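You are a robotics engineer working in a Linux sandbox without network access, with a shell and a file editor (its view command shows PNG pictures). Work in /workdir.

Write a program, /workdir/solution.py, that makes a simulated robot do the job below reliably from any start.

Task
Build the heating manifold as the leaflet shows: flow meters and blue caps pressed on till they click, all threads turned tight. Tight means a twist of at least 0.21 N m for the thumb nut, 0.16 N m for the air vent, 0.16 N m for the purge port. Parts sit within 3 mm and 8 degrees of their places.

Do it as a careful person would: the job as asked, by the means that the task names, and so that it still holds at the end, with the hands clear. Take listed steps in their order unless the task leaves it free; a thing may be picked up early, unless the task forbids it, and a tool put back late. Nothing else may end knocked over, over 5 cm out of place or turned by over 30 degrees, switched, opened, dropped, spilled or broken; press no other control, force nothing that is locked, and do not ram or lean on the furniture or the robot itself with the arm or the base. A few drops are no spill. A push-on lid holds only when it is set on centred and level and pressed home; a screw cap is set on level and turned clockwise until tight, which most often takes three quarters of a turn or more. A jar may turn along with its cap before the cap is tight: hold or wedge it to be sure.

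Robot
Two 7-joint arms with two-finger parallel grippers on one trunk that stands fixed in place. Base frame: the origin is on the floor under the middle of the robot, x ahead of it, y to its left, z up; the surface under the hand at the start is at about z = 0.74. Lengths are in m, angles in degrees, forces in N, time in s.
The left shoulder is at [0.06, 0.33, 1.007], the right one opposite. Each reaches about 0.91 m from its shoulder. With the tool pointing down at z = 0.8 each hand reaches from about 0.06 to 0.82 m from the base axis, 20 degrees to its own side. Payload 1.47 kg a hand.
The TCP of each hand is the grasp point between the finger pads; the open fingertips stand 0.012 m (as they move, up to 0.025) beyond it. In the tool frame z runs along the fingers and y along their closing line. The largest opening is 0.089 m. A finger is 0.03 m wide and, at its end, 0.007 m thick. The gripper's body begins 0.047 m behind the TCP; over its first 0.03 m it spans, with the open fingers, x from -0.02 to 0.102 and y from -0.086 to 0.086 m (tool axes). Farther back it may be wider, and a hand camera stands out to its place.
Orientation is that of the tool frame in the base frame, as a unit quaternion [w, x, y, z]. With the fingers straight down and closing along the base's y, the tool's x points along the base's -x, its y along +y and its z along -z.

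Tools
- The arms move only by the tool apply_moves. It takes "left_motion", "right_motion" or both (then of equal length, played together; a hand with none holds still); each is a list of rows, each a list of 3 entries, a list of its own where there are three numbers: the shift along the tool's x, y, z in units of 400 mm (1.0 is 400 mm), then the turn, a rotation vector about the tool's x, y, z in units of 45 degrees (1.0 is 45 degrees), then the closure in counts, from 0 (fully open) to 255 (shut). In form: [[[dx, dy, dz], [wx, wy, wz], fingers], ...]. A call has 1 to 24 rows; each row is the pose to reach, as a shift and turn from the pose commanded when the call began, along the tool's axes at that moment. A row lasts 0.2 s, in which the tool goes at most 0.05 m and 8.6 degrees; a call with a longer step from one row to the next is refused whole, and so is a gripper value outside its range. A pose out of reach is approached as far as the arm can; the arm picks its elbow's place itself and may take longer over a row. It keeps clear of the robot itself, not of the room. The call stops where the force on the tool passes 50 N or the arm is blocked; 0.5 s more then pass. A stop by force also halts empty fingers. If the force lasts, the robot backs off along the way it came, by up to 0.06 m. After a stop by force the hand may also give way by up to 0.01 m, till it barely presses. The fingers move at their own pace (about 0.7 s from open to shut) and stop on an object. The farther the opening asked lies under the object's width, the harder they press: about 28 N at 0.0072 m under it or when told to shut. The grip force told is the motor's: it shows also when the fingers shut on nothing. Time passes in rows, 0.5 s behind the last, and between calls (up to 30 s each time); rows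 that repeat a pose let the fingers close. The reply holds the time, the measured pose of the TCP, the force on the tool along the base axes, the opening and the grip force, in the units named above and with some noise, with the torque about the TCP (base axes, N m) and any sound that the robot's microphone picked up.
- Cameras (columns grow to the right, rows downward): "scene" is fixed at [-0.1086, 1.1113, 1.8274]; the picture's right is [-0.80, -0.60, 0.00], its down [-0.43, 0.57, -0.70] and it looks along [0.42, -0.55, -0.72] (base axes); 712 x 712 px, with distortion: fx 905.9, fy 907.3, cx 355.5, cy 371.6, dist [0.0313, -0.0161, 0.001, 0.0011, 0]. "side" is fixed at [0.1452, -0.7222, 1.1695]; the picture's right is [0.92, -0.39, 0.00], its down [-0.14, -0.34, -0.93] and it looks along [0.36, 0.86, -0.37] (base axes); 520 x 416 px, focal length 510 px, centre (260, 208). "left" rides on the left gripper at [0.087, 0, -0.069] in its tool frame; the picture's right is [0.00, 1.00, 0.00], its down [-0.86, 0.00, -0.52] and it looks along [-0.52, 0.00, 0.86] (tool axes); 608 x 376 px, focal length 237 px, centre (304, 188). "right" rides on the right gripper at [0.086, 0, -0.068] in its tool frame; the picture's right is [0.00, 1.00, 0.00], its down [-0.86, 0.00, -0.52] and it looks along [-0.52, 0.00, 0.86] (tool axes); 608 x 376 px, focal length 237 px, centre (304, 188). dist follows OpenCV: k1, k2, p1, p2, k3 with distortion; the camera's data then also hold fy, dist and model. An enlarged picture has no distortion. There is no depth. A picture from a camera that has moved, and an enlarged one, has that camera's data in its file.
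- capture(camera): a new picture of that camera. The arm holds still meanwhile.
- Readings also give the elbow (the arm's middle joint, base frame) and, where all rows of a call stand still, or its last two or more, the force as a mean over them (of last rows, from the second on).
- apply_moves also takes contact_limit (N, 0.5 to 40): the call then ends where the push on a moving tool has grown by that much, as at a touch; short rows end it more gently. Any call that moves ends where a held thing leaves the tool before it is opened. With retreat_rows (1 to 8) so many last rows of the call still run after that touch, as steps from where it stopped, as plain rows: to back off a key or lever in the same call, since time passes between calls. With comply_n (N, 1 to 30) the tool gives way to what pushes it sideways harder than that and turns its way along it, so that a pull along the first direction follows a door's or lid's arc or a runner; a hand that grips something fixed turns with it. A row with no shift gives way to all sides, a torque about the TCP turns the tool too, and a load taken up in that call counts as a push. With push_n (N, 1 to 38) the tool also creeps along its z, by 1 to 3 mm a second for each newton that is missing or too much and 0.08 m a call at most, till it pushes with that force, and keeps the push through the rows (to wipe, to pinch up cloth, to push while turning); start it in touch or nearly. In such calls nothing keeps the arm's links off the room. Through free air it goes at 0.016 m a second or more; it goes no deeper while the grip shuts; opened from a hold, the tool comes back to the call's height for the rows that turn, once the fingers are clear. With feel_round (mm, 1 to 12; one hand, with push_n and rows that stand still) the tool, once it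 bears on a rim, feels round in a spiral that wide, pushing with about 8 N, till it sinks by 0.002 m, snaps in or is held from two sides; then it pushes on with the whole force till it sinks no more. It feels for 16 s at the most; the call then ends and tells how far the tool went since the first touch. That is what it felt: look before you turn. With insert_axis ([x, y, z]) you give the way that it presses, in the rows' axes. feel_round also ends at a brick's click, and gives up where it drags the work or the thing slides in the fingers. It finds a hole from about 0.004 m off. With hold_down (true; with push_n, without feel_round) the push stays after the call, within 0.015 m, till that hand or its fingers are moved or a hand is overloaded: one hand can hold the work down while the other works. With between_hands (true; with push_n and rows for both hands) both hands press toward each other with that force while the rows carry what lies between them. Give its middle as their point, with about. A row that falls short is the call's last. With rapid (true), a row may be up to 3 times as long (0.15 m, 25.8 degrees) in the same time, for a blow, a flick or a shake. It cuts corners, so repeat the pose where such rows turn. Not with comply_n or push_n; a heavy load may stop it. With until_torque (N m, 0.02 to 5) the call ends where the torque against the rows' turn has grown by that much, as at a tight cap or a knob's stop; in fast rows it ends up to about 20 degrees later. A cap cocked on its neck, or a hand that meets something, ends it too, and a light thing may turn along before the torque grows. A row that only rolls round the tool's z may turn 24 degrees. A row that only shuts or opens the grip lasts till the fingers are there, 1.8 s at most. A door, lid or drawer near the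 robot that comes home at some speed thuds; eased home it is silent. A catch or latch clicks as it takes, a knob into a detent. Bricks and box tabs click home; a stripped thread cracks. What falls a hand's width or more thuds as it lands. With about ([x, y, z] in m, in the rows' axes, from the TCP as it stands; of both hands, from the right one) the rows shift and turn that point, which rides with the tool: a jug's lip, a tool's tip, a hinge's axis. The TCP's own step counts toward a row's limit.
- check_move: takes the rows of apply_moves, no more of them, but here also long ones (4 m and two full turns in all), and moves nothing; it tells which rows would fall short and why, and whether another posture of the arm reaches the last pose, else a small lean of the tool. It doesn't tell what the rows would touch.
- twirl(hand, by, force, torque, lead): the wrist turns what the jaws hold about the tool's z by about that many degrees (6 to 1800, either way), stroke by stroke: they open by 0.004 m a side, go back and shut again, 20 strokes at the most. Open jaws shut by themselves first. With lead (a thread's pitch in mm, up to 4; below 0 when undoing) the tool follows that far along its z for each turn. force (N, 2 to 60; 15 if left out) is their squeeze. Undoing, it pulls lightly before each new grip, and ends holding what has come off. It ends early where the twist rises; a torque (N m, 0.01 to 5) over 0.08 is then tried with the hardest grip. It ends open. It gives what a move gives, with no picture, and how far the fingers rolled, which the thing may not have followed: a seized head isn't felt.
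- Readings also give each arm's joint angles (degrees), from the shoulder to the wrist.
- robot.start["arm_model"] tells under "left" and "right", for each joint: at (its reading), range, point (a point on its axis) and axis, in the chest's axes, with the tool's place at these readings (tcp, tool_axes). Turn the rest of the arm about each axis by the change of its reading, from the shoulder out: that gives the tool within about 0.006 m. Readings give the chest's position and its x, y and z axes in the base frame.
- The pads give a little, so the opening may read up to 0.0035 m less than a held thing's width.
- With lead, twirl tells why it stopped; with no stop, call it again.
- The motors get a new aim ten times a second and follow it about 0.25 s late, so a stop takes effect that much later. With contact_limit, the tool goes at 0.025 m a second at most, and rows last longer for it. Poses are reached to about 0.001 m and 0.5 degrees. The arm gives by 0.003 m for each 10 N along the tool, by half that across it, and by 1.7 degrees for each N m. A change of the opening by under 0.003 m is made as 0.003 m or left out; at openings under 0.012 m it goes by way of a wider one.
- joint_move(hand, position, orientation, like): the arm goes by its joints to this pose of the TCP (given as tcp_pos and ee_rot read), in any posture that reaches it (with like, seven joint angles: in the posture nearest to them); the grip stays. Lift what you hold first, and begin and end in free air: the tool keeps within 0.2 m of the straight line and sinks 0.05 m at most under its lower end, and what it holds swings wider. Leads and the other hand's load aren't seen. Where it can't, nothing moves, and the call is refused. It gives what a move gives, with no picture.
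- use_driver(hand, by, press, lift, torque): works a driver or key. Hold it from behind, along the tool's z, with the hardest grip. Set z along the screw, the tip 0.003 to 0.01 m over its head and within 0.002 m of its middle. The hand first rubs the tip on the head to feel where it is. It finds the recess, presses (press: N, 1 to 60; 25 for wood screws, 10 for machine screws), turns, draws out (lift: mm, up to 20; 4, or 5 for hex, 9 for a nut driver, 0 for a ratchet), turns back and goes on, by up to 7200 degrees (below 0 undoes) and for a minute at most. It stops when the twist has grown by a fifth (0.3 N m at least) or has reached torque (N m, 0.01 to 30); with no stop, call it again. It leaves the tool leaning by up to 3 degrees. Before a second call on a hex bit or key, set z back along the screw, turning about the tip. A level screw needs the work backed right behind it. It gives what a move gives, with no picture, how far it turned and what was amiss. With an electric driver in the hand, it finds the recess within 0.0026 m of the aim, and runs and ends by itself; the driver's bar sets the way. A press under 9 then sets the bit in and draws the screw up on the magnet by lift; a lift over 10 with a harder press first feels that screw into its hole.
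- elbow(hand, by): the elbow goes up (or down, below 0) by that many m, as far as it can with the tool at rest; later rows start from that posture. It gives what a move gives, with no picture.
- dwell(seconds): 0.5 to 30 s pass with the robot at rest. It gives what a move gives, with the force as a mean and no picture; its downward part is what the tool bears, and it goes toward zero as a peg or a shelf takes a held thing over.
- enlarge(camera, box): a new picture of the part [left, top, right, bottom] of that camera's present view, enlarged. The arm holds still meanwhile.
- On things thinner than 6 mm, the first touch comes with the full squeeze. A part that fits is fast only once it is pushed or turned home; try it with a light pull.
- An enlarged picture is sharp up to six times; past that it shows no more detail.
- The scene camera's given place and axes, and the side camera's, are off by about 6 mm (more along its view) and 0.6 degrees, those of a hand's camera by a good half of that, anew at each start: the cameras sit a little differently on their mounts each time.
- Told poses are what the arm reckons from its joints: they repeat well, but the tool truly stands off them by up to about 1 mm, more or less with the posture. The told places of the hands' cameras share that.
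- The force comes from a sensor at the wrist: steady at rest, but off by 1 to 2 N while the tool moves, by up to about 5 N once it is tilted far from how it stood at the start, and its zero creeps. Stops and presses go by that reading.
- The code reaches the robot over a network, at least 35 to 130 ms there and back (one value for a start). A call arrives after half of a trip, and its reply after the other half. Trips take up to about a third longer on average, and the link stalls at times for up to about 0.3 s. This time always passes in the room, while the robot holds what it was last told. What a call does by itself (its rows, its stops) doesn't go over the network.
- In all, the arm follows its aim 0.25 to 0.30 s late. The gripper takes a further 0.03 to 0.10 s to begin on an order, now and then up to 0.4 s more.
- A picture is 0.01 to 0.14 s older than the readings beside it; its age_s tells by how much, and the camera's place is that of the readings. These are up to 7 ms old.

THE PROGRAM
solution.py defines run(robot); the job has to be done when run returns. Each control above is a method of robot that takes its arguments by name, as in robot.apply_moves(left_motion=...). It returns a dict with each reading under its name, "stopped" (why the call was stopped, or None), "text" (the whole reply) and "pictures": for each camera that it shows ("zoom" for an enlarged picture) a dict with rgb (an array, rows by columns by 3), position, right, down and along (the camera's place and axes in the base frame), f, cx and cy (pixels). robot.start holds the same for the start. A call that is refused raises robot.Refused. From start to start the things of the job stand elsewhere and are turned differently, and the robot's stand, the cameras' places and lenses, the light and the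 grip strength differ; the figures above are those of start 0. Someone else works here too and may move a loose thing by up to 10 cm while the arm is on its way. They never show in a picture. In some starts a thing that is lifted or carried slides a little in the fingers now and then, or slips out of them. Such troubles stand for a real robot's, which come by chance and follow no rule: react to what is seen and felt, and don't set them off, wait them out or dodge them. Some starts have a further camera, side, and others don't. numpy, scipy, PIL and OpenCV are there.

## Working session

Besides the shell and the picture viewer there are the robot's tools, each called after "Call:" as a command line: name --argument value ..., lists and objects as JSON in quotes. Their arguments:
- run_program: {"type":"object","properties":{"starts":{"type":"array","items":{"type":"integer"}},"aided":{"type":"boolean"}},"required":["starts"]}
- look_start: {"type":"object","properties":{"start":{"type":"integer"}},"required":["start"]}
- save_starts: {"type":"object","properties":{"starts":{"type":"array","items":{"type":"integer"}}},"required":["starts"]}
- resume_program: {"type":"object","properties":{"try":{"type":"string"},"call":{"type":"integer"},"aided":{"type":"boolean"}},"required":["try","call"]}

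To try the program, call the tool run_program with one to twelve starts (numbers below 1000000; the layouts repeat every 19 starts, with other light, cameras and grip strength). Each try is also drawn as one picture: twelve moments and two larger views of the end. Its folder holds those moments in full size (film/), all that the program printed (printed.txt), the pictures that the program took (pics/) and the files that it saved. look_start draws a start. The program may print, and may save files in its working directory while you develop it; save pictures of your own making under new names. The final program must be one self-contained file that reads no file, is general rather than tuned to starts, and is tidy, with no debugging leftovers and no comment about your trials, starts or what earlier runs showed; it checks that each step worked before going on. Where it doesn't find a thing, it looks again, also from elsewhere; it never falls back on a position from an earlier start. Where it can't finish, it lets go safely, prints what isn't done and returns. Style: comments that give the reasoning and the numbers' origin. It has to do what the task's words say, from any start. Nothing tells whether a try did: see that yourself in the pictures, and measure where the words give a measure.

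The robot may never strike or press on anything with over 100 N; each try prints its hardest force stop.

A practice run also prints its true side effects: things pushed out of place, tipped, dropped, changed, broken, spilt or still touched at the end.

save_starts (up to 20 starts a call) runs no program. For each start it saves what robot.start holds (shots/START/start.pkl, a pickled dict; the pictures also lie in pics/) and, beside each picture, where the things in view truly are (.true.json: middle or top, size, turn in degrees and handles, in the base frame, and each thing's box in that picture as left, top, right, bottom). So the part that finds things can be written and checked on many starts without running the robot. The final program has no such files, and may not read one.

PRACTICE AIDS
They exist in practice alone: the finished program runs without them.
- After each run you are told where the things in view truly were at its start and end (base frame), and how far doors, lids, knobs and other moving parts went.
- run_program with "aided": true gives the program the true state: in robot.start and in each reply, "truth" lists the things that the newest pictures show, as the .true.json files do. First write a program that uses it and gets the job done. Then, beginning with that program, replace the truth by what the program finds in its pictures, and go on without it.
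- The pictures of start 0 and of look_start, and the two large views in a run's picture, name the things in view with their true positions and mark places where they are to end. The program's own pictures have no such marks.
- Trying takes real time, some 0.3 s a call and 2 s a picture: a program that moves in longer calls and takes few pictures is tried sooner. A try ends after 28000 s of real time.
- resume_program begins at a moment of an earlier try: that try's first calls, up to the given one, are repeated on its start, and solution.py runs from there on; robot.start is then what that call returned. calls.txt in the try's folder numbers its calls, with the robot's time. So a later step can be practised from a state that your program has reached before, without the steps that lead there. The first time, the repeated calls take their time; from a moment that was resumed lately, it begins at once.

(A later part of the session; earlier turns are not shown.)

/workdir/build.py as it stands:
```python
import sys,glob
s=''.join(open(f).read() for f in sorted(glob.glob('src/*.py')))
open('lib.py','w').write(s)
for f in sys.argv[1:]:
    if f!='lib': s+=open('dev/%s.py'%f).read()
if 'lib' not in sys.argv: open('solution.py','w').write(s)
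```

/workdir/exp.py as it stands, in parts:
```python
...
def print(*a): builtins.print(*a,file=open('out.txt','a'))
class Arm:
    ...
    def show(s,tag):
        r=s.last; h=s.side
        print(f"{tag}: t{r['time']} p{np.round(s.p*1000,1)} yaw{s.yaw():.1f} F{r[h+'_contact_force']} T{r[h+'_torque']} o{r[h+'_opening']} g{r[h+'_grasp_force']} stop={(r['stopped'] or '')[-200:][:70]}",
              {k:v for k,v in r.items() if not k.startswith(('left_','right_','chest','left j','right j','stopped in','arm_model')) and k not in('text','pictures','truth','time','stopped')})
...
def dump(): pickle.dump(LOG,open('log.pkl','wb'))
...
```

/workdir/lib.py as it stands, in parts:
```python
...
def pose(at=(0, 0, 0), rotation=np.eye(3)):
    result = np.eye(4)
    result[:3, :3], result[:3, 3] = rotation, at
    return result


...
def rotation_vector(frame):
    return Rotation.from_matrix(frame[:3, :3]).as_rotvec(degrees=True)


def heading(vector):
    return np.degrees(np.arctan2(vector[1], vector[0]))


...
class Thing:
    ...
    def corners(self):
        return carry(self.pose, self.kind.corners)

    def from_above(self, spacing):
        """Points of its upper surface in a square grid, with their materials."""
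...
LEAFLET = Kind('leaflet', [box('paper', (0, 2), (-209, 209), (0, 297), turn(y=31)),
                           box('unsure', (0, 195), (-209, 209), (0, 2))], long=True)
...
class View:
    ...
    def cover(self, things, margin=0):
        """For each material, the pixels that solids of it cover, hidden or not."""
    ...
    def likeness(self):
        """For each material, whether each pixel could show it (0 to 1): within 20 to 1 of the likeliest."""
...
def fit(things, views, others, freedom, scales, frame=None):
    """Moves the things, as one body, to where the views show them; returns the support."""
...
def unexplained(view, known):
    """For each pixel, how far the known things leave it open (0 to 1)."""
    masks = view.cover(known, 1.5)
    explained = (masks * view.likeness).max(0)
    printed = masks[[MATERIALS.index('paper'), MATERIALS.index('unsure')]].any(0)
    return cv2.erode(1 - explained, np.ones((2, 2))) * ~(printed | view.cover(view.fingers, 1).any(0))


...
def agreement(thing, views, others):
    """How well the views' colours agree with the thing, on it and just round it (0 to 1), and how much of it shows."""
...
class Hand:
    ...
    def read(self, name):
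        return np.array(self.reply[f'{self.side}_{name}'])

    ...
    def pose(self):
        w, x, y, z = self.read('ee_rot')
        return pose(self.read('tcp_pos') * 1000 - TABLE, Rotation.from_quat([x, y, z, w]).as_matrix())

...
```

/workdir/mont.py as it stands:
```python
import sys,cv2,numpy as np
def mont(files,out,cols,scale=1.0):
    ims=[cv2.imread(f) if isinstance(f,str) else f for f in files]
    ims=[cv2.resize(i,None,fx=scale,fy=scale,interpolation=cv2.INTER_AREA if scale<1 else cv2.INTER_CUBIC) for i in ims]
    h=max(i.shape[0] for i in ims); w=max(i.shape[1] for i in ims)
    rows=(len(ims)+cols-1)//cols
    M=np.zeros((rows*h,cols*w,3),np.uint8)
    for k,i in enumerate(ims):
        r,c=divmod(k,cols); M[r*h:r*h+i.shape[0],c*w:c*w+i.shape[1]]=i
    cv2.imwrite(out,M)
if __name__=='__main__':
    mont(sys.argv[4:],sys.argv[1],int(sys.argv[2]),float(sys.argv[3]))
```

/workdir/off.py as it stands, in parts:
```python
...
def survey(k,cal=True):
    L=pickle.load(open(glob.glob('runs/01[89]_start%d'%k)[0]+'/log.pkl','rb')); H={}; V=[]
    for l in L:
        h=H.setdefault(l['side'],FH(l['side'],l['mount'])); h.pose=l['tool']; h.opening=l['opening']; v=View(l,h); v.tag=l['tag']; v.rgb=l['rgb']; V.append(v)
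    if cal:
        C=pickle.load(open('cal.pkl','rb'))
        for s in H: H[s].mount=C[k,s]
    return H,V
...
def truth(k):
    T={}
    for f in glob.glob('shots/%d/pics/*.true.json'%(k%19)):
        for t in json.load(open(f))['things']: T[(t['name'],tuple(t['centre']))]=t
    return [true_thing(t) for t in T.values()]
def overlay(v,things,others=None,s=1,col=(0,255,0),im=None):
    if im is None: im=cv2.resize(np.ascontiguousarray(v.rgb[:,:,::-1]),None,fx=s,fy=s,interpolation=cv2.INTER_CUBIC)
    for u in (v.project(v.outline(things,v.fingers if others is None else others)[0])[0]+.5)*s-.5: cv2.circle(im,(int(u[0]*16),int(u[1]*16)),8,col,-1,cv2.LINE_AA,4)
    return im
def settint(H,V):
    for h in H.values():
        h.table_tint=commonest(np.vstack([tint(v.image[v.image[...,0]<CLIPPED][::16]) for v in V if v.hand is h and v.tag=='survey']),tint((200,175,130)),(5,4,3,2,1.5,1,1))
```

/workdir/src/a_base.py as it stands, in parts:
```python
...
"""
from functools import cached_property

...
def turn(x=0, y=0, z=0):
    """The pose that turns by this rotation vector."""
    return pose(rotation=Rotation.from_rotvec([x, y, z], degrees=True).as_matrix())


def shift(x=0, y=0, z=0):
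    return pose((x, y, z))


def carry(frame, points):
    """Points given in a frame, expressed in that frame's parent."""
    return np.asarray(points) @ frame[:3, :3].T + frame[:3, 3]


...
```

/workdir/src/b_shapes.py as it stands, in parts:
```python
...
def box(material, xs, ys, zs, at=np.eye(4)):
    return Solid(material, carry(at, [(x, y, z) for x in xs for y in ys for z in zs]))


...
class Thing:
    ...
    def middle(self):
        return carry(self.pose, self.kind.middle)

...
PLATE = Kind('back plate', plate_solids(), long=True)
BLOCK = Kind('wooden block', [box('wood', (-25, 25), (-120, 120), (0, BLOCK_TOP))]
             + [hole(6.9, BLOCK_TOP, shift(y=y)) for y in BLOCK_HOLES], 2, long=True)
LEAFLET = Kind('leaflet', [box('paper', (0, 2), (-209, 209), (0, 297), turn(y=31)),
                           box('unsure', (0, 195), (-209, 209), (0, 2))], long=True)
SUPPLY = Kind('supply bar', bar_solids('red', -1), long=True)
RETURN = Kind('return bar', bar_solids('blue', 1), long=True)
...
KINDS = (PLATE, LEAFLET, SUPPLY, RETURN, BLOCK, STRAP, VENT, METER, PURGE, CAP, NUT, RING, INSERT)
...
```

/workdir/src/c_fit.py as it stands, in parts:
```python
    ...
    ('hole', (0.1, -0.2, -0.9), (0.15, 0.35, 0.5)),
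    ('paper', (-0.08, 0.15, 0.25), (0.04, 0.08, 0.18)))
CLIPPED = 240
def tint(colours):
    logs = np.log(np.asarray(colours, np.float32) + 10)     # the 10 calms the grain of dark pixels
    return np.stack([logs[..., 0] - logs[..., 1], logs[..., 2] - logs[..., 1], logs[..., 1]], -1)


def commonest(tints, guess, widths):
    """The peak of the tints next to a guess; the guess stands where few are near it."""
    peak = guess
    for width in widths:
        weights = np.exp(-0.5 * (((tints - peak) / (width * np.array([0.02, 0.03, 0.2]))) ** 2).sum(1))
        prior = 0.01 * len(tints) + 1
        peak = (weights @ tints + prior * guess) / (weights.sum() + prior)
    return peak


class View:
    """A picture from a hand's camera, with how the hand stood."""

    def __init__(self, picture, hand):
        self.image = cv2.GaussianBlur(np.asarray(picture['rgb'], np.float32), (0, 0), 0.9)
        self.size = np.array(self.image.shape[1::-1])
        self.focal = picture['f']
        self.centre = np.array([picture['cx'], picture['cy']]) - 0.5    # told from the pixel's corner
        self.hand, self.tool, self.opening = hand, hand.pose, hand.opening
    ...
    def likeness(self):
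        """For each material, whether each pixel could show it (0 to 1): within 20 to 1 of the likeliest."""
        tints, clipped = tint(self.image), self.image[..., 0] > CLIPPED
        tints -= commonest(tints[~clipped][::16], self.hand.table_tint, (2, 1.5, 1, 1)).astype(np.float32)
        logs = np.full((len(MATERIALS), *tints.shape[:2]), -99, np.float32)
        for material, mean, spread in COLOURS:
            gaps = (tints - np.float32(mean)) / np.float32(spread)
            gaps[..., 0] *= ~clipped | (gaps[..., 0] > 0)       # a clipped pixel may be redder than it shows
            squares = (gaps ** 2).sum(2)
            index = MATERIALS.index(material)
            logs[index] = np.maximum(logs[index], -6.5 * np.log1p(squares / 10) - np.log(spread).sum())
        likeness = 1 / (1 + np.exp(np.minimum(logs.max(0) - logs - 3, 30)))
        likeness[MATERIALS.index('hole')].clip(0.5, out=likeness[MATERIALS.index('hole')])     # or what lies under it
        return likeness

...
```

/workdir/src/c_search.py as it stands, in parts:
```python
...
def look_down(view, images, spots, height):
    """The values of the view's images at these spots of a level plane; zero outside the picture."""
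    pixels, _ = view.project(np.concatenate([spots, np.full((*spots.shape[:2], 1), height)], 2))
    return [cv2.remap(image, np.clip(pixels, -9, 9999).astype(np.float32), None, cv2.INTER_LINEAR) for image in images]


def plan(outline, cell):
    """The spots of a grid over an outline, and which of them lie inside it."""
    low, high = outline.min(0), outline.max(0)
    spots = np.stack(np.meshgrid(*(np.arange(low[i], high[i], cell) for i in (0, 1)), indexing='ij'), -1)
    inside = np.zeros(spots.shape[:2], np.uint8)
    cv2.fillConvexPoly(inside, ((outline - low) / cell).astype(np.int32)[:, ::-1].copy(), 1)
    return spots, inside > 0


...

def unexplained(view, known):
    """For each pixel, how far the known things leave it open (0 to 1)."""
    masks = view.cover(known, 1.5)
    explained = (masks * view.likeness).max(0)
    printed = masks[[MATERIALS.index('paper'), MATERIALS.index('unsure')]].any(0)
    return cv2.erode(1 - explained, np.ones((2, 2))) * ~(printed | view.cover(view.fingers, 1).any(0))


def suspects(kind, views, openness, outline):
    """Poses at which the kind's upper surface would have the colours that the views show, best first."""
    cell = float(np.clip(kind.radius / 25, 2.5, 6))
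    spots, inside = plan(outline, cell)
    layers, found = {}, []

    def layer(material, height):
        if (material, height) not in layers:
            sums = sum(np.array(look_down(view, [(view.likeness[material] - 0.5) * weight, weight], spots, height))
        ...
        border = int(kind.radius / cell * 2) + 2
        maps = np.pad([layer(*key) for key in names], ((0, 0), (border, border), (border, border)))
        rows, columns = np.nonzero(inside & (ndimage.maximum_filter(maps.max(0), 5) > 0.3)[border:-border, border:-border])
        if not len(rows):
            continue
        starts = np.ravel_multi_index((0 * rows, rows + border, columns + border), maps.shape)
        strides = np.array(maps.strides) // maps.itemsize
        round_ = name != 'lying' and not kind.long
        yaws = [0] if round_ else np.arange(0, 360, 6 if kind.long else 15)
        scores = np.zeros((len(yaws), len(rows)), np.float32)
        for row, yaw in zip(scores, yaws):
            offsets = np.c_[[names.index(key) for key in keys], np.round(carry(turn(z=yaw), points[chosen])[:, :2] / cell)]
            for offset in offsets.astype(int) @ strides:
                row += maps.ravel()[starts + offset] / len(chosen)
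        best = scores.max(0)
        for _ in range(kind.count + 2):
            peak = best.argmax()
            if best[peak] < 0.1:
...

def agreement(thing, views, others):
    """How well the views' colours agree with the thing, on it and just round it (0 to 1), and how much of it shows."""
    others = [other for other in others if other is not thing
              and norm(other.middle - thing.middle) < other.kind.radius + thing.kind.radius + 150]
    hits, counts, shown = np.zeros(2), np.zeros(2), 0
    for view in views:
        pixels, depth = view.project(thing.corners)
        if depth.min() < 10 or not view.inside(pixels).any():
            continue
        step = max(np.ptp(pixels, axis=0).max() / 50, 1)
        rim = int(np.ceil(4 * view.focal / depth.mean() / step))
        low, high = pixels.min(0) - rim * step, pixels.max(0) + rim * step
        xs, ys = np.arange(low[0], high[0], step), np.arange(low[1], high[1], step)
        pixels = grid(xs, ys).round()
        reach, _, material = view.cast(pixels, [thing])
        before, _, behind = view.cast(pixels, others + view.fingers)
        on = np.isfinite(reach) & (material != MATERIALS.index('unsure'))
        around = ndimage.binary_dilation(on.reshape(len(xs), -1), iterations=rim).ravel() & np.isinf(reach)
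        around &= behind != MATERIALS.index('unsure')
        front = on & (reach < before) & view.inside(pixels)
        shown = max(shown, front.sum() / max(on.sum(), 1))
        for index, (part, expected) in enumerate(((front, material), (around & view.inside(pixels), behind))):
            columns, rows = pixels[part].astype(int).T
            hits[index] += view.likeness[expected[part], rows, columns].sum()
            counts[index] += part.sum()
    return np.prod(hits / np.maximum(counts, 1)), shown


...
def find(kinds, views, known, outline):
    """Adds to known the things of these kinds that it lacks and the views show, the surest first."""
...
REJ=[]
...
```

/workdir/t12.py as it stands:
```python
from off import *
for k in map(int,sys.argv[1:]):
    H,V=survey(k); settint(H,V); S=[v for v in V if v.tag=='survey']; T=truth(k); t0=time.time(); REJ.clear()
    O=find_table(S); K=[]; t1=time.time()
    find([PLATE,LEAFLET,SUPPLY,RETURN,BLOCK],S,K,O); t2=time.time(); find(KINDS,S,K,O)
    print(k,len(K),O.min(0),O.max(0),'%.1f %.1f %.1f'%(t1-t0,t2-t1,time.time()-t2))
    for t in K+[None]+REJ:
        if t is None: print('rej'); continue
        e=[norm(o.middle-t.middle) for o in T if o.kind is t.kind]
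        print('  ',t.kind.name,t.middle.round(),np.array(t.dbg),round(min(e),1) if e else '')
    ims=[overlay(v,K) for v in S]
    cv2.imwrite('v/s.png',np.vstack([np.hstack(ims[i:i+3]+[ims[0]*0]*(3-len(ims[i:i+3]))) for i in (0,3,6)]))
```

```bash
cd /workdir && cat > ed.py <<'E'
def sub(f,a,b):
    f='src/'+f if not f.startswith(('src/','dev/','./')) else f
    s=open(f).read(); assert s.count(a)==1,(f,s.count(a),a); open(f,'w').write(s.replace(a,b))
def cut(f,a,b,new):
    "replace from a up to (not including) b"
    f='src/'+f if not f.startswith(('src/','dev/','./')) else f
    s=open(f).read(); assert s.count(a)==1,(f,s.count(a),a); i=s.index(a); j=len(s) if b is None else s.index(b,i+1); open(f,'w').write(s[:i]+new+s[j:])
E
python3 - <<'E'
from ed import *
cut('c_fit.py','def commonest','class View','''def table_tint(images):
    """The table's colour in a camera's pictures: the middle one of their tan pixels."""
    colours = np.vstack([image[::4, ::4].reshape(-1, 3) for image in images])
    tints = tint(colours)
    tan = (abs(tints - (0.15, -0.35, 5.2)) < (0.15, 0.17, 0.5)).all(1)
    return np.r_[np.median(tints[tan & (colours[:, 0] < CLIPPED), 0]), np.median(tints[tan, 1:], 0)]


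''')
cut('c_fit.py',"        tints, clipped = tint(self.image)","        logs = np.full(",'''        tints, clipped = tint(self.image) - np.float32(self.hand.table_tint), self.image[..., 0] > CLIPPED
        some = tints[::4, ::4]
        table = (norm(some[..., :2], axis=2) < 0.04) | (clipped[::4, ::4] & (abs(some[..., 1]) < 0.03))
        if table.mean() > 0.05:
            tints[..., 2] -= np.median(some[table, 2])      # each picture is exposed anew
''')
cut('./off.py','        h.table_tint=',None,"        h.table_tint=table_tint([v.image for v in V if v.hand is h and v.tag=='survey'])\n")
sub('c_search.py',"        yaws = [0] if round_ else np.arange(0, 360, 6 if kind.long else 15)\n",
"        yaws = [0] if round_ else np.arange(-45, 46, 3) if kind is LEAFLET else np.arange(0, 360, 6 if kind.long else 15)\n")
E
python3 t12.py 3 0
```

```text
3 16 [ 180. -625.] [905. 870.] 1.2 2.6 5.2
   back plate [414. 145.  37.] [0.58 0.8  0.72 1.  ] 1.2
   return bar [409. -89.  24.] [0.54 0.75 0.72 0.8 ] 1.6
   supply bar [450. 373.  24.] [0.51 0.67 0.75 0.68] 2.0
   valve insert [538.  38.  14.] [0.66 0.8  0.82 1.  ] 1.0
   thumb nut [598. -20.   7.] [0.62 0.75 0.83 1.  ] 1.1
   thumb nut [583. 525.   7.] [0.61 0.73 0.84 1.  ] 0.6
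   lock ring [227. 393.   6.] [0.61 0.75 0.82 1.  ] 0.8
   clamp strap [590. 231.   5.] [0.6  0.76 0.8  1.  ] 1.8
   lock ring [378. 579.   6.] [0.59 0.7  0.84 1.  ] 1.1
   lock ring [286. 297.   6.] [0.58 0.71 0.83 1.  ] 1.1
   air vent [512. 607.  15.] [0.56 0.76 0.73 1.  ] 
   valve cap [ 251. -286.   16.] [0.52 0.63 0.83 1.  ] 315.2
   valve cap [ 465. -391.   15.] [0.52 0.62 0.83 1.  ] 161.4
   valve cap [ 564. -263.   15.] [0.51 0.62 0.82 1.  ] 1.4
   clamp strap [271.  13.   5.] [0.47 0.6  0.78 1.  ] 1.2
   purge port [ 879. -462.   13.] [0.36 0.65 0.55 0.9 ] 
rej
   leaflet [687. 154. 128.] [0.05 0.2  0.5  0.27] 
   leaflet [705. 134. 128.] [0.04 0.15 0.67 0.24] 
   purge port [ 845. -449.   24.] [0.21 0.51 0.42 1.  ] 
   purge port [879. 761.  13.] [0.21 0.55 0.39 0.9 ] 
   purge port [843. 746.  24.] [0.18 0.45 0.41 1.  ] 
   air vent [768. 744.  15.] [0.18 0.36 0.49 1.  ] 
   air vent [ 766. -456.   15.] [0.15 0.29 0.53 1.  ] 
   thumb nut [ 321. -465.    7.] [0.12 0.3  0.39 1.  ] 524.6
   thumb nut [ 751. -459.    7.] [0.1  0.27 0.38 1.  ] 464.2
   leaflet [687. 154. 128.] [0.05 0.2  0.5  0.27] 
   leaflet [705. 134. 128.] [0.04 0.15 0.67 0.24] 
0 14 [ 180. -350.] [910. 840.] 1.1 2.5 4.1
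   wooden block [434. -90.   9.] [0.71 0.87 0.82 0.84] 
   wooden block [434. 579.   9.] [0.65 0.82 0.79 0.79] 
   back plate [451. 273.  37.] [0.57 0.83 0.69 0.96] 0.7
   supply bar [459. 480.  24.] [0.5  0.73 0.69 0.62] 1.8
   return bar [497.  -7.  24.] [0.48 0.69 0.7  0.69] 2.5
   thumb nut [ 672. -105.    7.] [0.62 0.77 0.81 1.  ] 1.1
   thumb nut [606. 140.   7.] [0.57 0.74 0.78 1.  ] 0.9
   lock ring [330. 737.   6.] [0.52 0.64 0.81 1.  ] 1.0
   valve cap [ 421. -184.   15.] [0.51 0.64 0.8  1.  ] 113.2
   clamp strap [311. 210.   5.] [0.49 0.63 0.78 1.  ] 0.9
   lock ring [297. 681.   6.] [0.49 0.59 0.83 1.  ] 0.5
   valve cap [ 462. -289.   15.] [0.49 0.62 0.78 1.  ] 1.7
   lock ring [491. 654.   6.] [0.48 0.59 0.81 1.  ] 1.0
   valve cap [ 372. -238.   15.] [0.47 0.61 0.78 1.  ] 105.4
rej
   leaflet [748. 279. 128.] [0.03 0.25 0.45 0.16] 
   leaflet [744. 279. 128.] [0.02 0.2  0.46 0.16] 
   leaflet [767. 402. 128.] [0.02 0.28 0.26 0.18] 
   leaflet [748. 279. 128.] [0.03 0.25 0.45 0.16] 
   leaflet [744. 279. 128.] [0.02 0.2  0.46 0.16] 
   leaflet [767. 402. 128.] [0.02 0.28 0.26 0.18] 
```

```bash
cd /workdir && python3 - <<'E'
from ed import *
cut('c_search.py','def plan(','def unexplained','''def plan(area, cell):
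    """The spots of a grid over an area, which is given by its lowest and highest x and y."""
    return np.stack(np.meshgrid(*(np.arange(*ends, cell) for ends in np.transpose(area)), indexing='ij'), -1)


def find_table(views):
    """The area of the table top, from the rows and columns in which its colour shows.

    The floor has that colour too, so the near end is put where the robot's own stand ends.
    """
    spots = plan([(400, -900), (1100, 1200)], 5)
    bare = sum(look_down(view, [(view.likeness[0] - 0.5) * ~view.cover(view.fingers, 2).any(0)], spots, 0)[0]
               for view in views) > 0.1
    columns = np.flatnonzero(bare[:80].mean(0) > 0.75)
    rows = np.flatnonzero(bare[:, columns].mean(1) > 0.5)
    return np.array([(180, spots[0, columns[0], 1]), spots[rows[-1], columns[-1]]], float)


''')
cut('c_search.py','def suspects','def agreement','''def template(kind, rest, cell):
    """80 points of a resting thing's upper surface and 30 of the table round it, with their materials."""
    thing = Thing(kind, rest)
    points, materials = thing.from_above(cell)
    # Rare materials count for more, since they tell which way round a thing is.
    weights = np.bincount(materials)[materials] ** -0.5 * (materials != MATERIALS.index('unsure'))
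    chosen = np.searchsorted(np.cumsum(weights), (np.arange(80) + 0.5) / 80 * weights.sum())
    rim = (thing.corners[:, None, :2] + 2 * cell * np.array([(1, 0), (0, 1), (-1, 0), (0, -1)])).reshape(-1, 2)
    rim = rim[ConvexHull(rim).vertices]
    rim = np.vstack([rim, rim[0]])
    along = np.r_[0, np.cumsum(norm(np.diff(rim, axis=0), axis=1))]
    marks = np.arange(30) / 30 * along[-1]
    rim = np.c_[np.interp(marks, along, rim[:, 0]), np.interp(marks, along, rim[:, 1]), np.zeros(30)]
    return np.vstack([points[chosen], rim]), np.r_[materials[chosen], np.zeros(30, int)]


def suspects(kind, views, openness, area):
    """The poses at which the kind's template best matches the colours that the views show."""
    cell = float(np.clip(kind.radius / 25, 2.5, 6))
    spots, found = plan(area, cell), []

    @cache
    def layer(material, height):
        votes, weights = sum(np.array(look_down(view, [(view.likeness[material] - 0.5) * weight, weight], spots, height))
                             for view, weight in zip(views, openness))
        return 2 * votes / (weights + 0.2)

    for name, rest in kind.rests.items():
        points, materials = template(kind, rest, cell)
        keys, layers = np.unique(np.c_[materials, np.round(points[:, 2] / 2 / cell)].astype(int), axis=0, return_inverse=True)
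        maps = np.array([layer(material, level * 2 * cell) for material, level in keys], np.float32)
        rows, columns = np.nonzero(ndimage.maximum_filter(maps[1:].max(0), 5) > 0.3)
        border = int(abs(points).max() * 1.5 / cell) + 2
        maps = np.pad(maps, ((0, 0), (border, border), (border, border)))
        strides = np.array(maps.strides) // maps.itemsize
        starts = (rows + border) * strides[1] + columns + border
        yaws = (np.arange(-45, 46, 3) if kind is LEAFLET else np.arange(0, 360, 6) if kind.long
                else np.arange(0, 360, 15) if name == 'lying' else [0])
        scores = np.zeros((len(yaws), len(rows)), np.float32)
        for row, yaw in zip(scores, yaws):
            for offset in np.c_[layers, np.round(carry(turn(z=yaw), points)[:, :2] / cell)].astype(int) @ strides:
                row += maps.ravel()[starts + offset]
        best = scores.max(0) / len(points)
        for _ in range(kind.count + 2):
            if not (best > 0.2).any():
                break
            peak = best.argmax()
            at = spots[rows[peak], columns[peak]]
            found.append(Thing(kind, shift(*at) @ turn(z=yaws[scores[:, peak].argmax()]) @ rest))
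            best[norm(spots[rows, columns] - at, axis=1) < min(kind.radius, 60)] = -1
    return found


''')
sub('a_base.py','import cached_property','import cache, cached_property')
sub('c_search.py','shown = max(shown, front.sum() / max(on.sum(), 1))','shown += front.sum() / max(on.sum(), 1)')
s=open('src/c_search.py').read().replace('outline','area'); open('src/c_search.py','w').write(s)
E
python3 t12.py 3 0
```

```text
3 23 [ 180. -450.] [905. 740.] 1.1 2.5 5.4
   wooden block [ 384. -189.    9.] [0.74 0.88 0.85 2.37] 
   wooden block [384. 480.   9.] [0.68 0.82 0.82 2.52] 
   back plate [414. 145.  37.] [0.58 0.8  0.72 3.39] 1.2
   return bar [409. -89.  24.] [0.54 0.75 0.72 3.  ] 1.6
   supply bar [450. 373.  24.] [0.51 0.67 0.75 2.23] 2.0
   valve insert [538.  38.  14.] [0.66 0.8  0.82 3.  ] 1.0
   valve insert [ 584. -160.   14.] [0.64 0.76 0.84 2.  ] 1.1
   flow meter [239. 159.  10.] [0.63 0.8  0.79 2.55] 1.3
   clamp strap [ 901. -289.    5.] [0.63 0.8  0.78 0.91] 604.0
   thumb nut [598. -20.   7.] [0.62 0.75 0.83 3.  ] 1.1
   valve insert [ 290. -364.   14.] [0.62 0.77 0.81 2.  ] 0.6
   thumb nut [583. 525.   7.] [0.61 0.73 0.84 2.  ] 0.6
   lock ring [227. 393.   6.] [0.61 0.75 0.82 2.  ] 0.8
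   clamp strap [590. 231.   5.] [0.6  0.76 0.8  3.  ] 1.8
   flow meter [322. 658.  10.] [0.6  0.76 0.79 1.  ] 1.0
   lock ring [378. 579.   6.] [0.59 0.7  0.84 2.  ] 1.1
   lock ring [286. 297.   6.] [0.58 0.71 0.83 3.  ] 1.1
   flow meter [523. 433.  10.] [0.57 0.8  0.71 2.64] 302.3
   air vent [512. 607.  15.] [0.56 0.76 0.73 2.68] 
   purge port [ 368. -288.   13.] [0.54 0.69 0.78 2.  ] 
   valve cap [ 251. -286.   16.] [0.52 0.63 0.83 2.  ] 315.2
   valve cap [ 465. -391.   15.] [0.52 0.62 0.83 2.46] 161.4
   valve cap [ 564. -263.   15.] [0.51 0.62 0.82 2.  ] 1.4
rej
   wooden block [843. 539.   9.] [0.17 0.73 0.23 1.85] 
   leaflet [687. 154. 128.] [0.11 0.22 0.49 0.62] 
   clamp strap [271.  13.   5.] [0.47 0.6  0.78 3.  ] 1.2
   purge port [ 893. -248.   13.] [0.29 0.59 0.49 1.12] 
   flow meter [ 839. -448.   29.] [0.22 0.56 0.39 1.  ] 852.9
   purge port [ 844. -449.   24.] [0.19 0.51 0.38 1.  ] 
   thumb nut [184. 729.   7.] [0.19 0.39 0.49 1.  ] 448.9
   flow meter [294.  -6.  10.] [0.19 0.37 0.5  3.  ] 173.8
   purge port [ 886. -188.   13.] [0.14 0.41 0.35 1.61] 
   air vent [ 781. -433.   32.] [0.13 0.42 0.31 1.  ] 
   air vent [ 695. -439.   32.] [0.13 0.3  0.44 1.  ] 
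   air vent [ 769. -450.   15.] [0.13 0.39 0.34 1.  ] 
   valve insert [666. 248.  14.] [0.13 0.27 0.48 3.  ] 245.2
   air vent [ 735. -443.   15.] [0.12 0.42 0.3  1.  ] 
   flow meter [826. 724.  29.] [0.12 0.35 0.34 1.  ] 508.7
   flow meter [857. 475.  29.] [0.11 0.37 0.31 1.98] 566.5
   air vent [770. 722.  32.] [0.11 0.33 0.33 1.  ] 
   leaflet [687. 154. 128.] [0.11 0.22 0.49 0.62] 
   purge port [198.  45.  24.] [0.1  0.24 0.42 3.  ] 
   purge port [192. -86.  24.] [0.08 0.22 0.37 2.98] 
   flow meter [ 795. -441.   29.] [0.07 0.23 0.32 1.  ] 817.3
   flow meter [790. 724.  29.] [0.06 0.19 0.34 1.  ] 473.4
0 23 [ 180. -350.] [910. 840.] 1.1 2.8 5.2
   wooden block [434. -90.   9.] [0.71 0.87 0.82 3.25] 
   wooden block [434. 579.   9.] [0.65 0.82 0.79 2.3 ] 
   back plate [451. 273.  37.] [0.57 0.83 0.69 3.63] 0.7
   supply bar [459. 480.  24.] [0.5  0.73 0.69 2.22] 1.8
   return bar [497.  -7.  24.] [0.48 0.69 0.7  3.45] 2.5
   flow meter [369. 662.  10.] [0.63 0.8  0.78 1.  ] 0.9
   thumb nut [ 672. -105.    7.] [0.62 0.77 0.81 3.  ] 1.1
   valve insert [420.  87.  14.] [0.6  0.77 0.79 2.24] 1.3
   flow meter [671. 619.  10.] [0.6  0.75 0.81 1.7 ] 1.6
   thumb nut [606. 140.   7.] [0.58 0.74 0.78 2.  ] 1.0
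   purge port [ 582. -239.   13.] [0.58 0.72 0.8  2.  ] 
   valve insert [ 297. -233.   14.] [0.58 0.76 0.75 2.  ] 1.5
   valve insert [316.  72.  14.] [0.57 0.74 0.77 2.9 ] 1.0
   lock ring [330. 737.   6.] [0.52 0.63 0.82 1.  ] 1.0
   flow meter [473. 533.  10.] [0.51 0.75 0.68 3.99] 166.0
   valve cap [ 421. -184.   15.] [0.5  0.64 0.79 2.29] 113.2
   clamp strap [321. 348.   5.] [0.5  0.63 0.78 2.54] 1.3
   clamp strap [311. 210.   5.] [0.49 0.63 0.78 2.64] 1.0
   lock ring [297. 681.   6.] [0.49 0.59 0.83 1.  ] 0.5
   lock ring [491. 654.   6.] [0.49 0.6  0.82 2.  ] 1.0
   valve cap [ 462. -289.   15.] [0.49 0.62 0.78 4.  ] 1.7
   air vent [561. 399.  15.] [0.48 0.72 0.67 2.  ] 
   valve cap [ 372. -238.   15.] [0.47 0.61 0.78 2.  ] 105.4
rej
   leaflet [704. 290. 128.] [0.21 0.37 0.75 0.47] 
   wooden block [858. -87.   9.] [0.14 0.66 0.21 2.65] 
   leaflet [755. 423. 128.] [0.07 0.34 0.27 0.46] 
   clamp strap [317. 283.   5.] [0.23 0.49 0.47 3.  ] 65.4
   leaflet [704. 290. 128.] [0.21 0.37 0.75 0.47] 
   valve insert [732.  96.  14.] [0.18 0.34 0.52 2.4 ] 311.6
   thumb nut [ 804. -345.    7.] [0.17 0.44 0.38 2.  ] 273.7
   clamp strap [692. 362.   5.] [0.16 0.34 0.48 2.52] 370.5
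   thumb nut [ 787. -346.    7.] [0.15 0.41 0.37 2.  ] 266.4
   air vent [821. 835.  15.] [0.14 0.39 0.35 1.  ] 
   air vent [775. 809.  32.] [0.1  0.31 0.34 1.  ] 
   purge port [ 198. -334.   24.] [0.08 0.24 0.36 2.  ] 
   air vent [235. 817.  15.] [0.08 0.19 0.41 1.  ] 
   valve insert [707. 253.  14.] [0.08 0.18 0.43 3.  ] 330.4
   purge port [ 191. -311.   24.] [0.07 0.2  0.38 2.  ] 
   leaflet [755. 423. 128.] [0.07 0.34 0.27 0.46] 
   air vent [809. 808.  32.] [0.07 0.31 0.23 1.  ] 
   purge port [848. 832.  24.] [0.07 0.22 0.31 1.  ] 
   air vent [445. 807.  32.] [0.05 0.24 0.21 1.62] 
```

```bash
cd /workdir && cat > t16.py <<'E'
from off import *
ims=[]
for k in (3,0):
    H,V=survey(k); settint(H,V); S=[v for v in V if v.tag=='survey']; T=truth(k); O=find_table(S)
    t=suspects(LEAFLET,S,[unexplained(v,[]) for v in S],O)[0]; print(t.pose[:3,3],heading(t.pose[:3,0]))
    print(fit([t],S,[],(30,30,0,0,10,10),(16,8,4,2,1)),t.pose[:3,3],rotation_vector(t.pose),agreement(t,S,T))
    ims+=[overlay(v,[t]) for v in (S[1],S[2],S[6])]
    ims+=[overlay(v,[t]) for v in V if v.tag=='full'][1:3]+[overlay(V[0],[t])]
mont(ims,'v/a.png',3)
E
python3 t16.py
```

```text
[666.   138.     1.03] -6.000000000000001
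0.7772263357845154 [693.01 139.22   1.14] [-0.13  2.4  -2.6 ] (np.float64(0.11853915000164372), np.float64(0.5968881347211952))
[696.   292.     1.03] 12.0
0.7550744165701191 [706.1  294.76   1.08] [-0.16 -1.55  9.46] (np.float64(0.36131294618138043), np.float64(0.44852219302958346))
```

View /workdir/v/a.png

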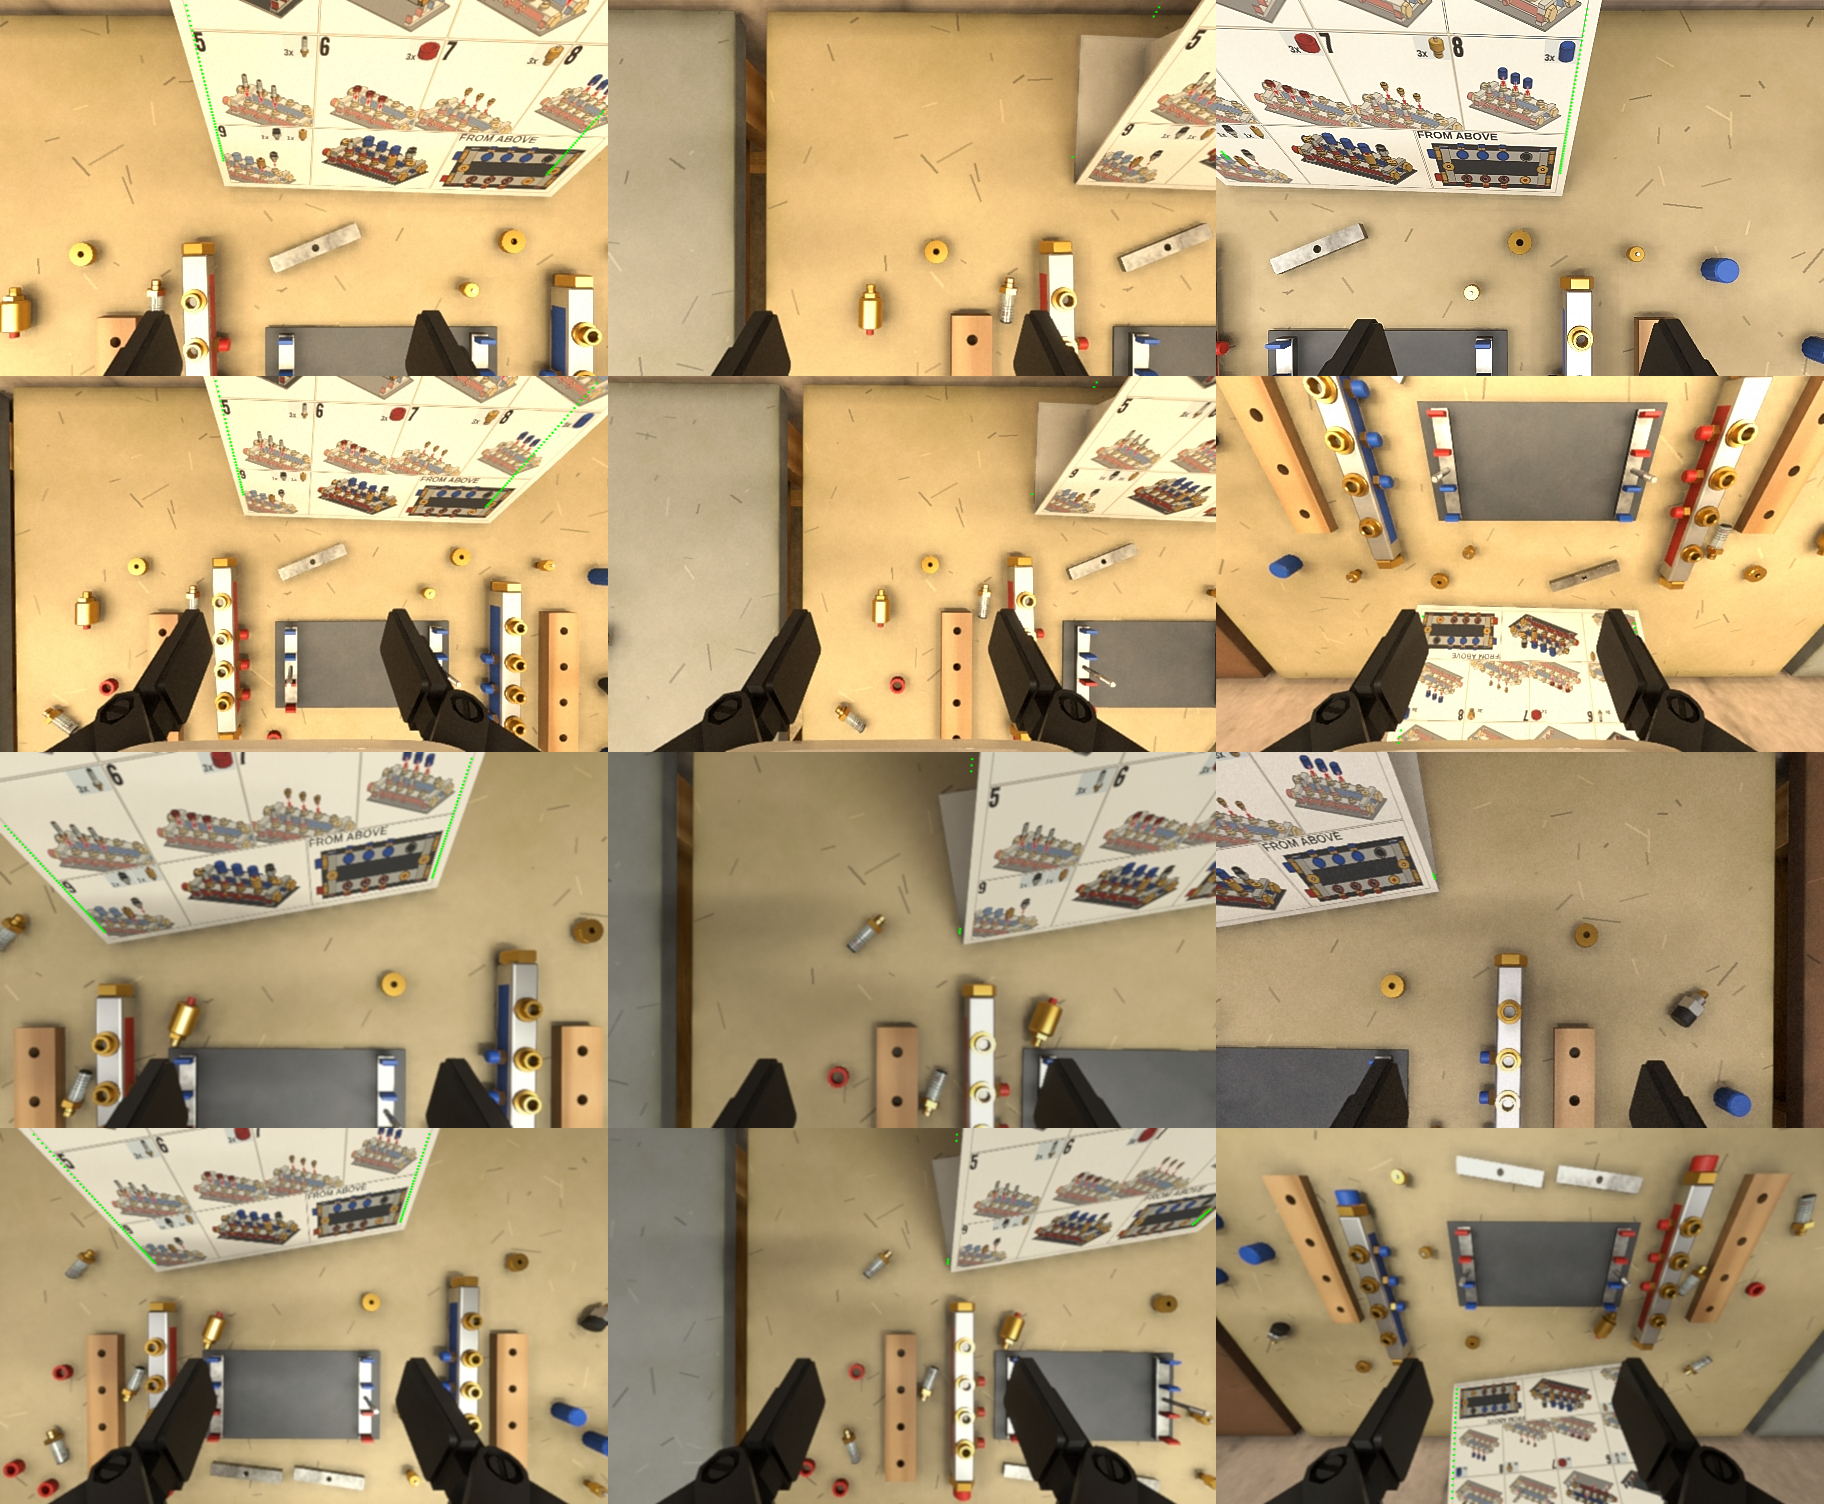

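```bash
cd /workdir && python3 - <<'E'
from ed import *
sub('b_shapes.py',"box('paper', (0, 2), (-209, 209), (0, 297), turn(y=31))","box('paper', (0, 2), (-210, 210), (0, 297), turn(y=30))")
sub('b_shapes.py',"box('unsure', (0, 195), (-209, 209), (0, 2))","box('unsure', (6, 195), (-210, 210), (0, 2))")
sub('c_fit.py',"    ('paper', (-0.08, 0.15, 0.25), (0.04, 0.08, 0.18)))","    ('paper', (-0.08, 0.15, 0.15), (0.035, 0.06, 0.18)))")
sub('c_search.py',"spots[rows[-1], columns[-1]]], float)","spots[rows[-1], columns[-1]]], float) + [(0, 10), (-35, -10)]")
E
cat > t17.py <<'E'
from off import *
from multiprocessing import Pool
cv2.setNumThreads(1)
def one(k):
    H,V=survey(k); settint(H,V); S=[v for v in V if v.tag=='survey']; T=truth(k); t0=time.time(); REJ.clear()
    O=find_table(S); K=[]
    find([PLATE,LEAFLET,SUPPLY,RETURN,BLOCK],S,K,O); find(KINDS,S,K,O)
    miss=[kd.name for kd in KINDS if sum(t.kind is kd for t in K)<kd.count]
    err=max(min([norm(o.middle-t.middle) for t in K if o.kind is t.kind]+[99]) for o in T)
    L=[t for t in K+REJ if t.kind is LEAFLET]; w=min([t for t in K if t.kind is not LEAFLET],key=lambda t:t.dbg[0]); r=max([t for t in REJ],key=lambda t:t.dbg[0],default=w)
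    print(k,len(K),O.ravel(),miss,'err %.1f'%err,'worst',w.kind.name,np.array(w.dbg),'rej',r.kind.name,r.middle.round(),np.array(r.dbg),'leaf',L and (L[0].middle.round(),np.array(L[0].dbg)),'%.0fs'%(time.time()-t0),flush=True)
    return [(t.kind.name,t.pose) for t in K],O
if __name__=='__main__':
    R=Pool(2).map(one,range(19),1); pickle.dump(R,open('found.pkl','wb'))
E
OMP_NUM_THREADS=1 python3 t17.py
```

```text
1 24 [ 180. -390.  870.  780.] [] err 2.2 worst valve cap [0.45 0.62 0.72 2.  ] rej air vent [185. 772.  15.] [0.24 0.43 0.54 0.96] leaf (array([658., 197., 129.]), array([0.26, 0.39, 0.68, 0.69])) 8s
0 24 [ 180. -340.  875.  830.] [] err 2.5 worst valve cap [0.47 0.61 0.78 2.  ] rej clamp strap [317. 283.   5.] [0.23 0.48 0.47 3.  ] leaf (array([701., 281., 129.]), array([0.31, 0.59, 0.65, 0.48])) 8s
3 24 [ 180. -440.  870.  730.] [] err 2.0 worst clamp strap [0.47 0.6  0.78 3.  ] rej clamp strap [316. -34.   5.] [0.22 0.46 0.48 2.34] leaf (array([664., 137., 129.]), array([0.51, 0.67, 0.77, 0.7 ])) 8s
2 22 [ 180. -490.  865.  680.] ['leaflet', 'valve insert'] err 99.0 worst valve cap [0.46 0.62 0.74 3.  ] rej clamp strap [742. 212.   5.] [0.24 0.41 0.58 2.8 ] leaf (array([726.,  55., 129.]), array([0.23, 0.5 , 0.67, 0.42])) 9s
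5 23 [ 180. -340.  870.  830.] ['leaflet'] err 2.7 worst valve cap [0.42 0.58 0.71 3.  ] rej air vent [234. 780.  15.] [0.23 0.43 0.54 1.  ] leaf (array([711., 155., 129.]), array([0.23, 0.49, 0.63, 0.45])) 9s
4 22 [ 180. -390.  865.  780.] ['leaflet', 'valve insert'] err 99.0 worst valve cap [0.46 0.62 0.73 2.  ] rej clamp strap [764. 315.   5.] [0.17 0.32 0.55 2.89] leaf (array([753., 167., 129.]), array([0.16, 0.45, 0.67, 0.32])) 10s
6 24 [ 180. -390.  865.  780.] [] err 3.3 worst return bar [0.47 0.68 0.7  3.32] rej air vent [295.  91.  15.] [0.23 0.46 0.5  2.38] leaf (array([716., 282., 129.]), array([0.27, 0.51, 0.79, 0.4 ])) 8s
7 24 [ 180. -340.  870.  830.] [] err 2.4 worst valve cap [0.46 0.6  0.76 2.42] rej thumb nut [190. 798.   7.] [0.21 0.42 0.49 1.  ] leaf (array([661., 215., 129.]), array([0.42, 0.64, 0.65, 0.67])) 8s
8 23 [ 180. -340.  865.  830.] ['valve insert'] err 99.0 worst valve cap [0.39 0.58 0.67 3.  ] rej purge port [264. 383.  13.] [0.16 0.32 0.51 2.  ] leaf (array([673., 223., 129.]), array([0.41, 0.6 , 0.69, 0.65])) 8s
9 22 [ 180. -340.  870.  830.] ['leaflet', 'valve insert'] err 99.0 worst valve cap [0.4  0.56 0.7  3.  ] rej thumb nut [332. 684.   7.] [0.19 0.42 0.46 1.  ] leaf [] 8s
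11 24 [ 180. -340.  865.  830.] [] err 2.1 worst air vent [0.4  0.6  0.67 1.48] rej clamp strap [344.  58.   5.] [0.29 0.49 0.58 1.77] leaf (array([714., 286., 129.]), array([0.27, 0.55, 0.75, 0.4 ])) 8s
10 23 [ 180. -440.  875.  730.] ['purge port'] err 3.1 worst clamp strap [0.3  0.56 0.54 2.66] rej air vent [228. 718.  15.] [0.19 0.38 0.5  1.  ] leaf (array([710., 186., 129.]), array([0.3 , 0.58, 0.62, 0.5 ])) 9s
12 23 [ 180. -340.  870.  830.] ['leaflet'] err 2.8 worst valve cap [0.43 0.63 0.69 2.62] rej clamp strap [805. 459.   5.] [0.24 0.4  0.59 2.  ] leaf [] 8s
13 23 [ 180. -290.  870.  880.] ['leaflet'] err 2.2 worst valve cap [0.48 0.61 0.79 2.06] rej air vent [283. 777.  15.] [0.2  0.43 0.47 1.  ] leaf (array([773., 248., 129.]), array([0.13, 0.4 , 0.77, 0.25])) 9s
14 24 [ 180. -290.  865.  880.] [] err 3.4 worst clamp strap [0.32 0.52 0.61 2.13] rej purge port [296. 390.  13.] [0.16 0.39 0.42 2.  ] leaf (array([638., 246., 129.]), array([0.31, 0.46, 0.68, 0.81])) 8s
15 23 [ 180. -290.  865.  880.] ['valve insert'] err 99.0 worst valve cap [0.45 0.61 0.74 2.62] rej clamp strap [328. 259.   5.] [0.19 0.43 0.44 3.  ] leaf (array([733., 337., 129.]), array([0.25, 0.56, 0.74, 0.37])) 9s
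16 23 [ 180. -390.  865.  780.] ['leaflet'] err 2.9 worst valve cap [0.45 0.6  0.75 2.  ] rej leaflet [746.  86. 129.] [0.22 0.57 0.65 0.35] leaf (array([746.,  86., 129.]), array([0.22, 0.57, 0.65, 0.35])) 8s
17 22 [ 180. -340.  855.  830.] ['leaflet', 'valve insert'] err 99.0 worst air vent [0.34 0.52 0.67 1.  ] rej clamp strap [309. 499.   5.] [0.25 0.69 0.37 0.7 ] leaf (array([204., 429., 129.]), array([0.12, 0.59, 0.21, 1.11])) 9s
18 21 [ 180. -340.  870.  830.] ['leaflet', 'flow meter', 'valve insert'] err 99.0 worst valve cap [0.43 0.59 0.72 2.  ] rej clamp strap [797. 374.   5.] [0.23 0.44 0.51 2.48] leaf [] 8s
```

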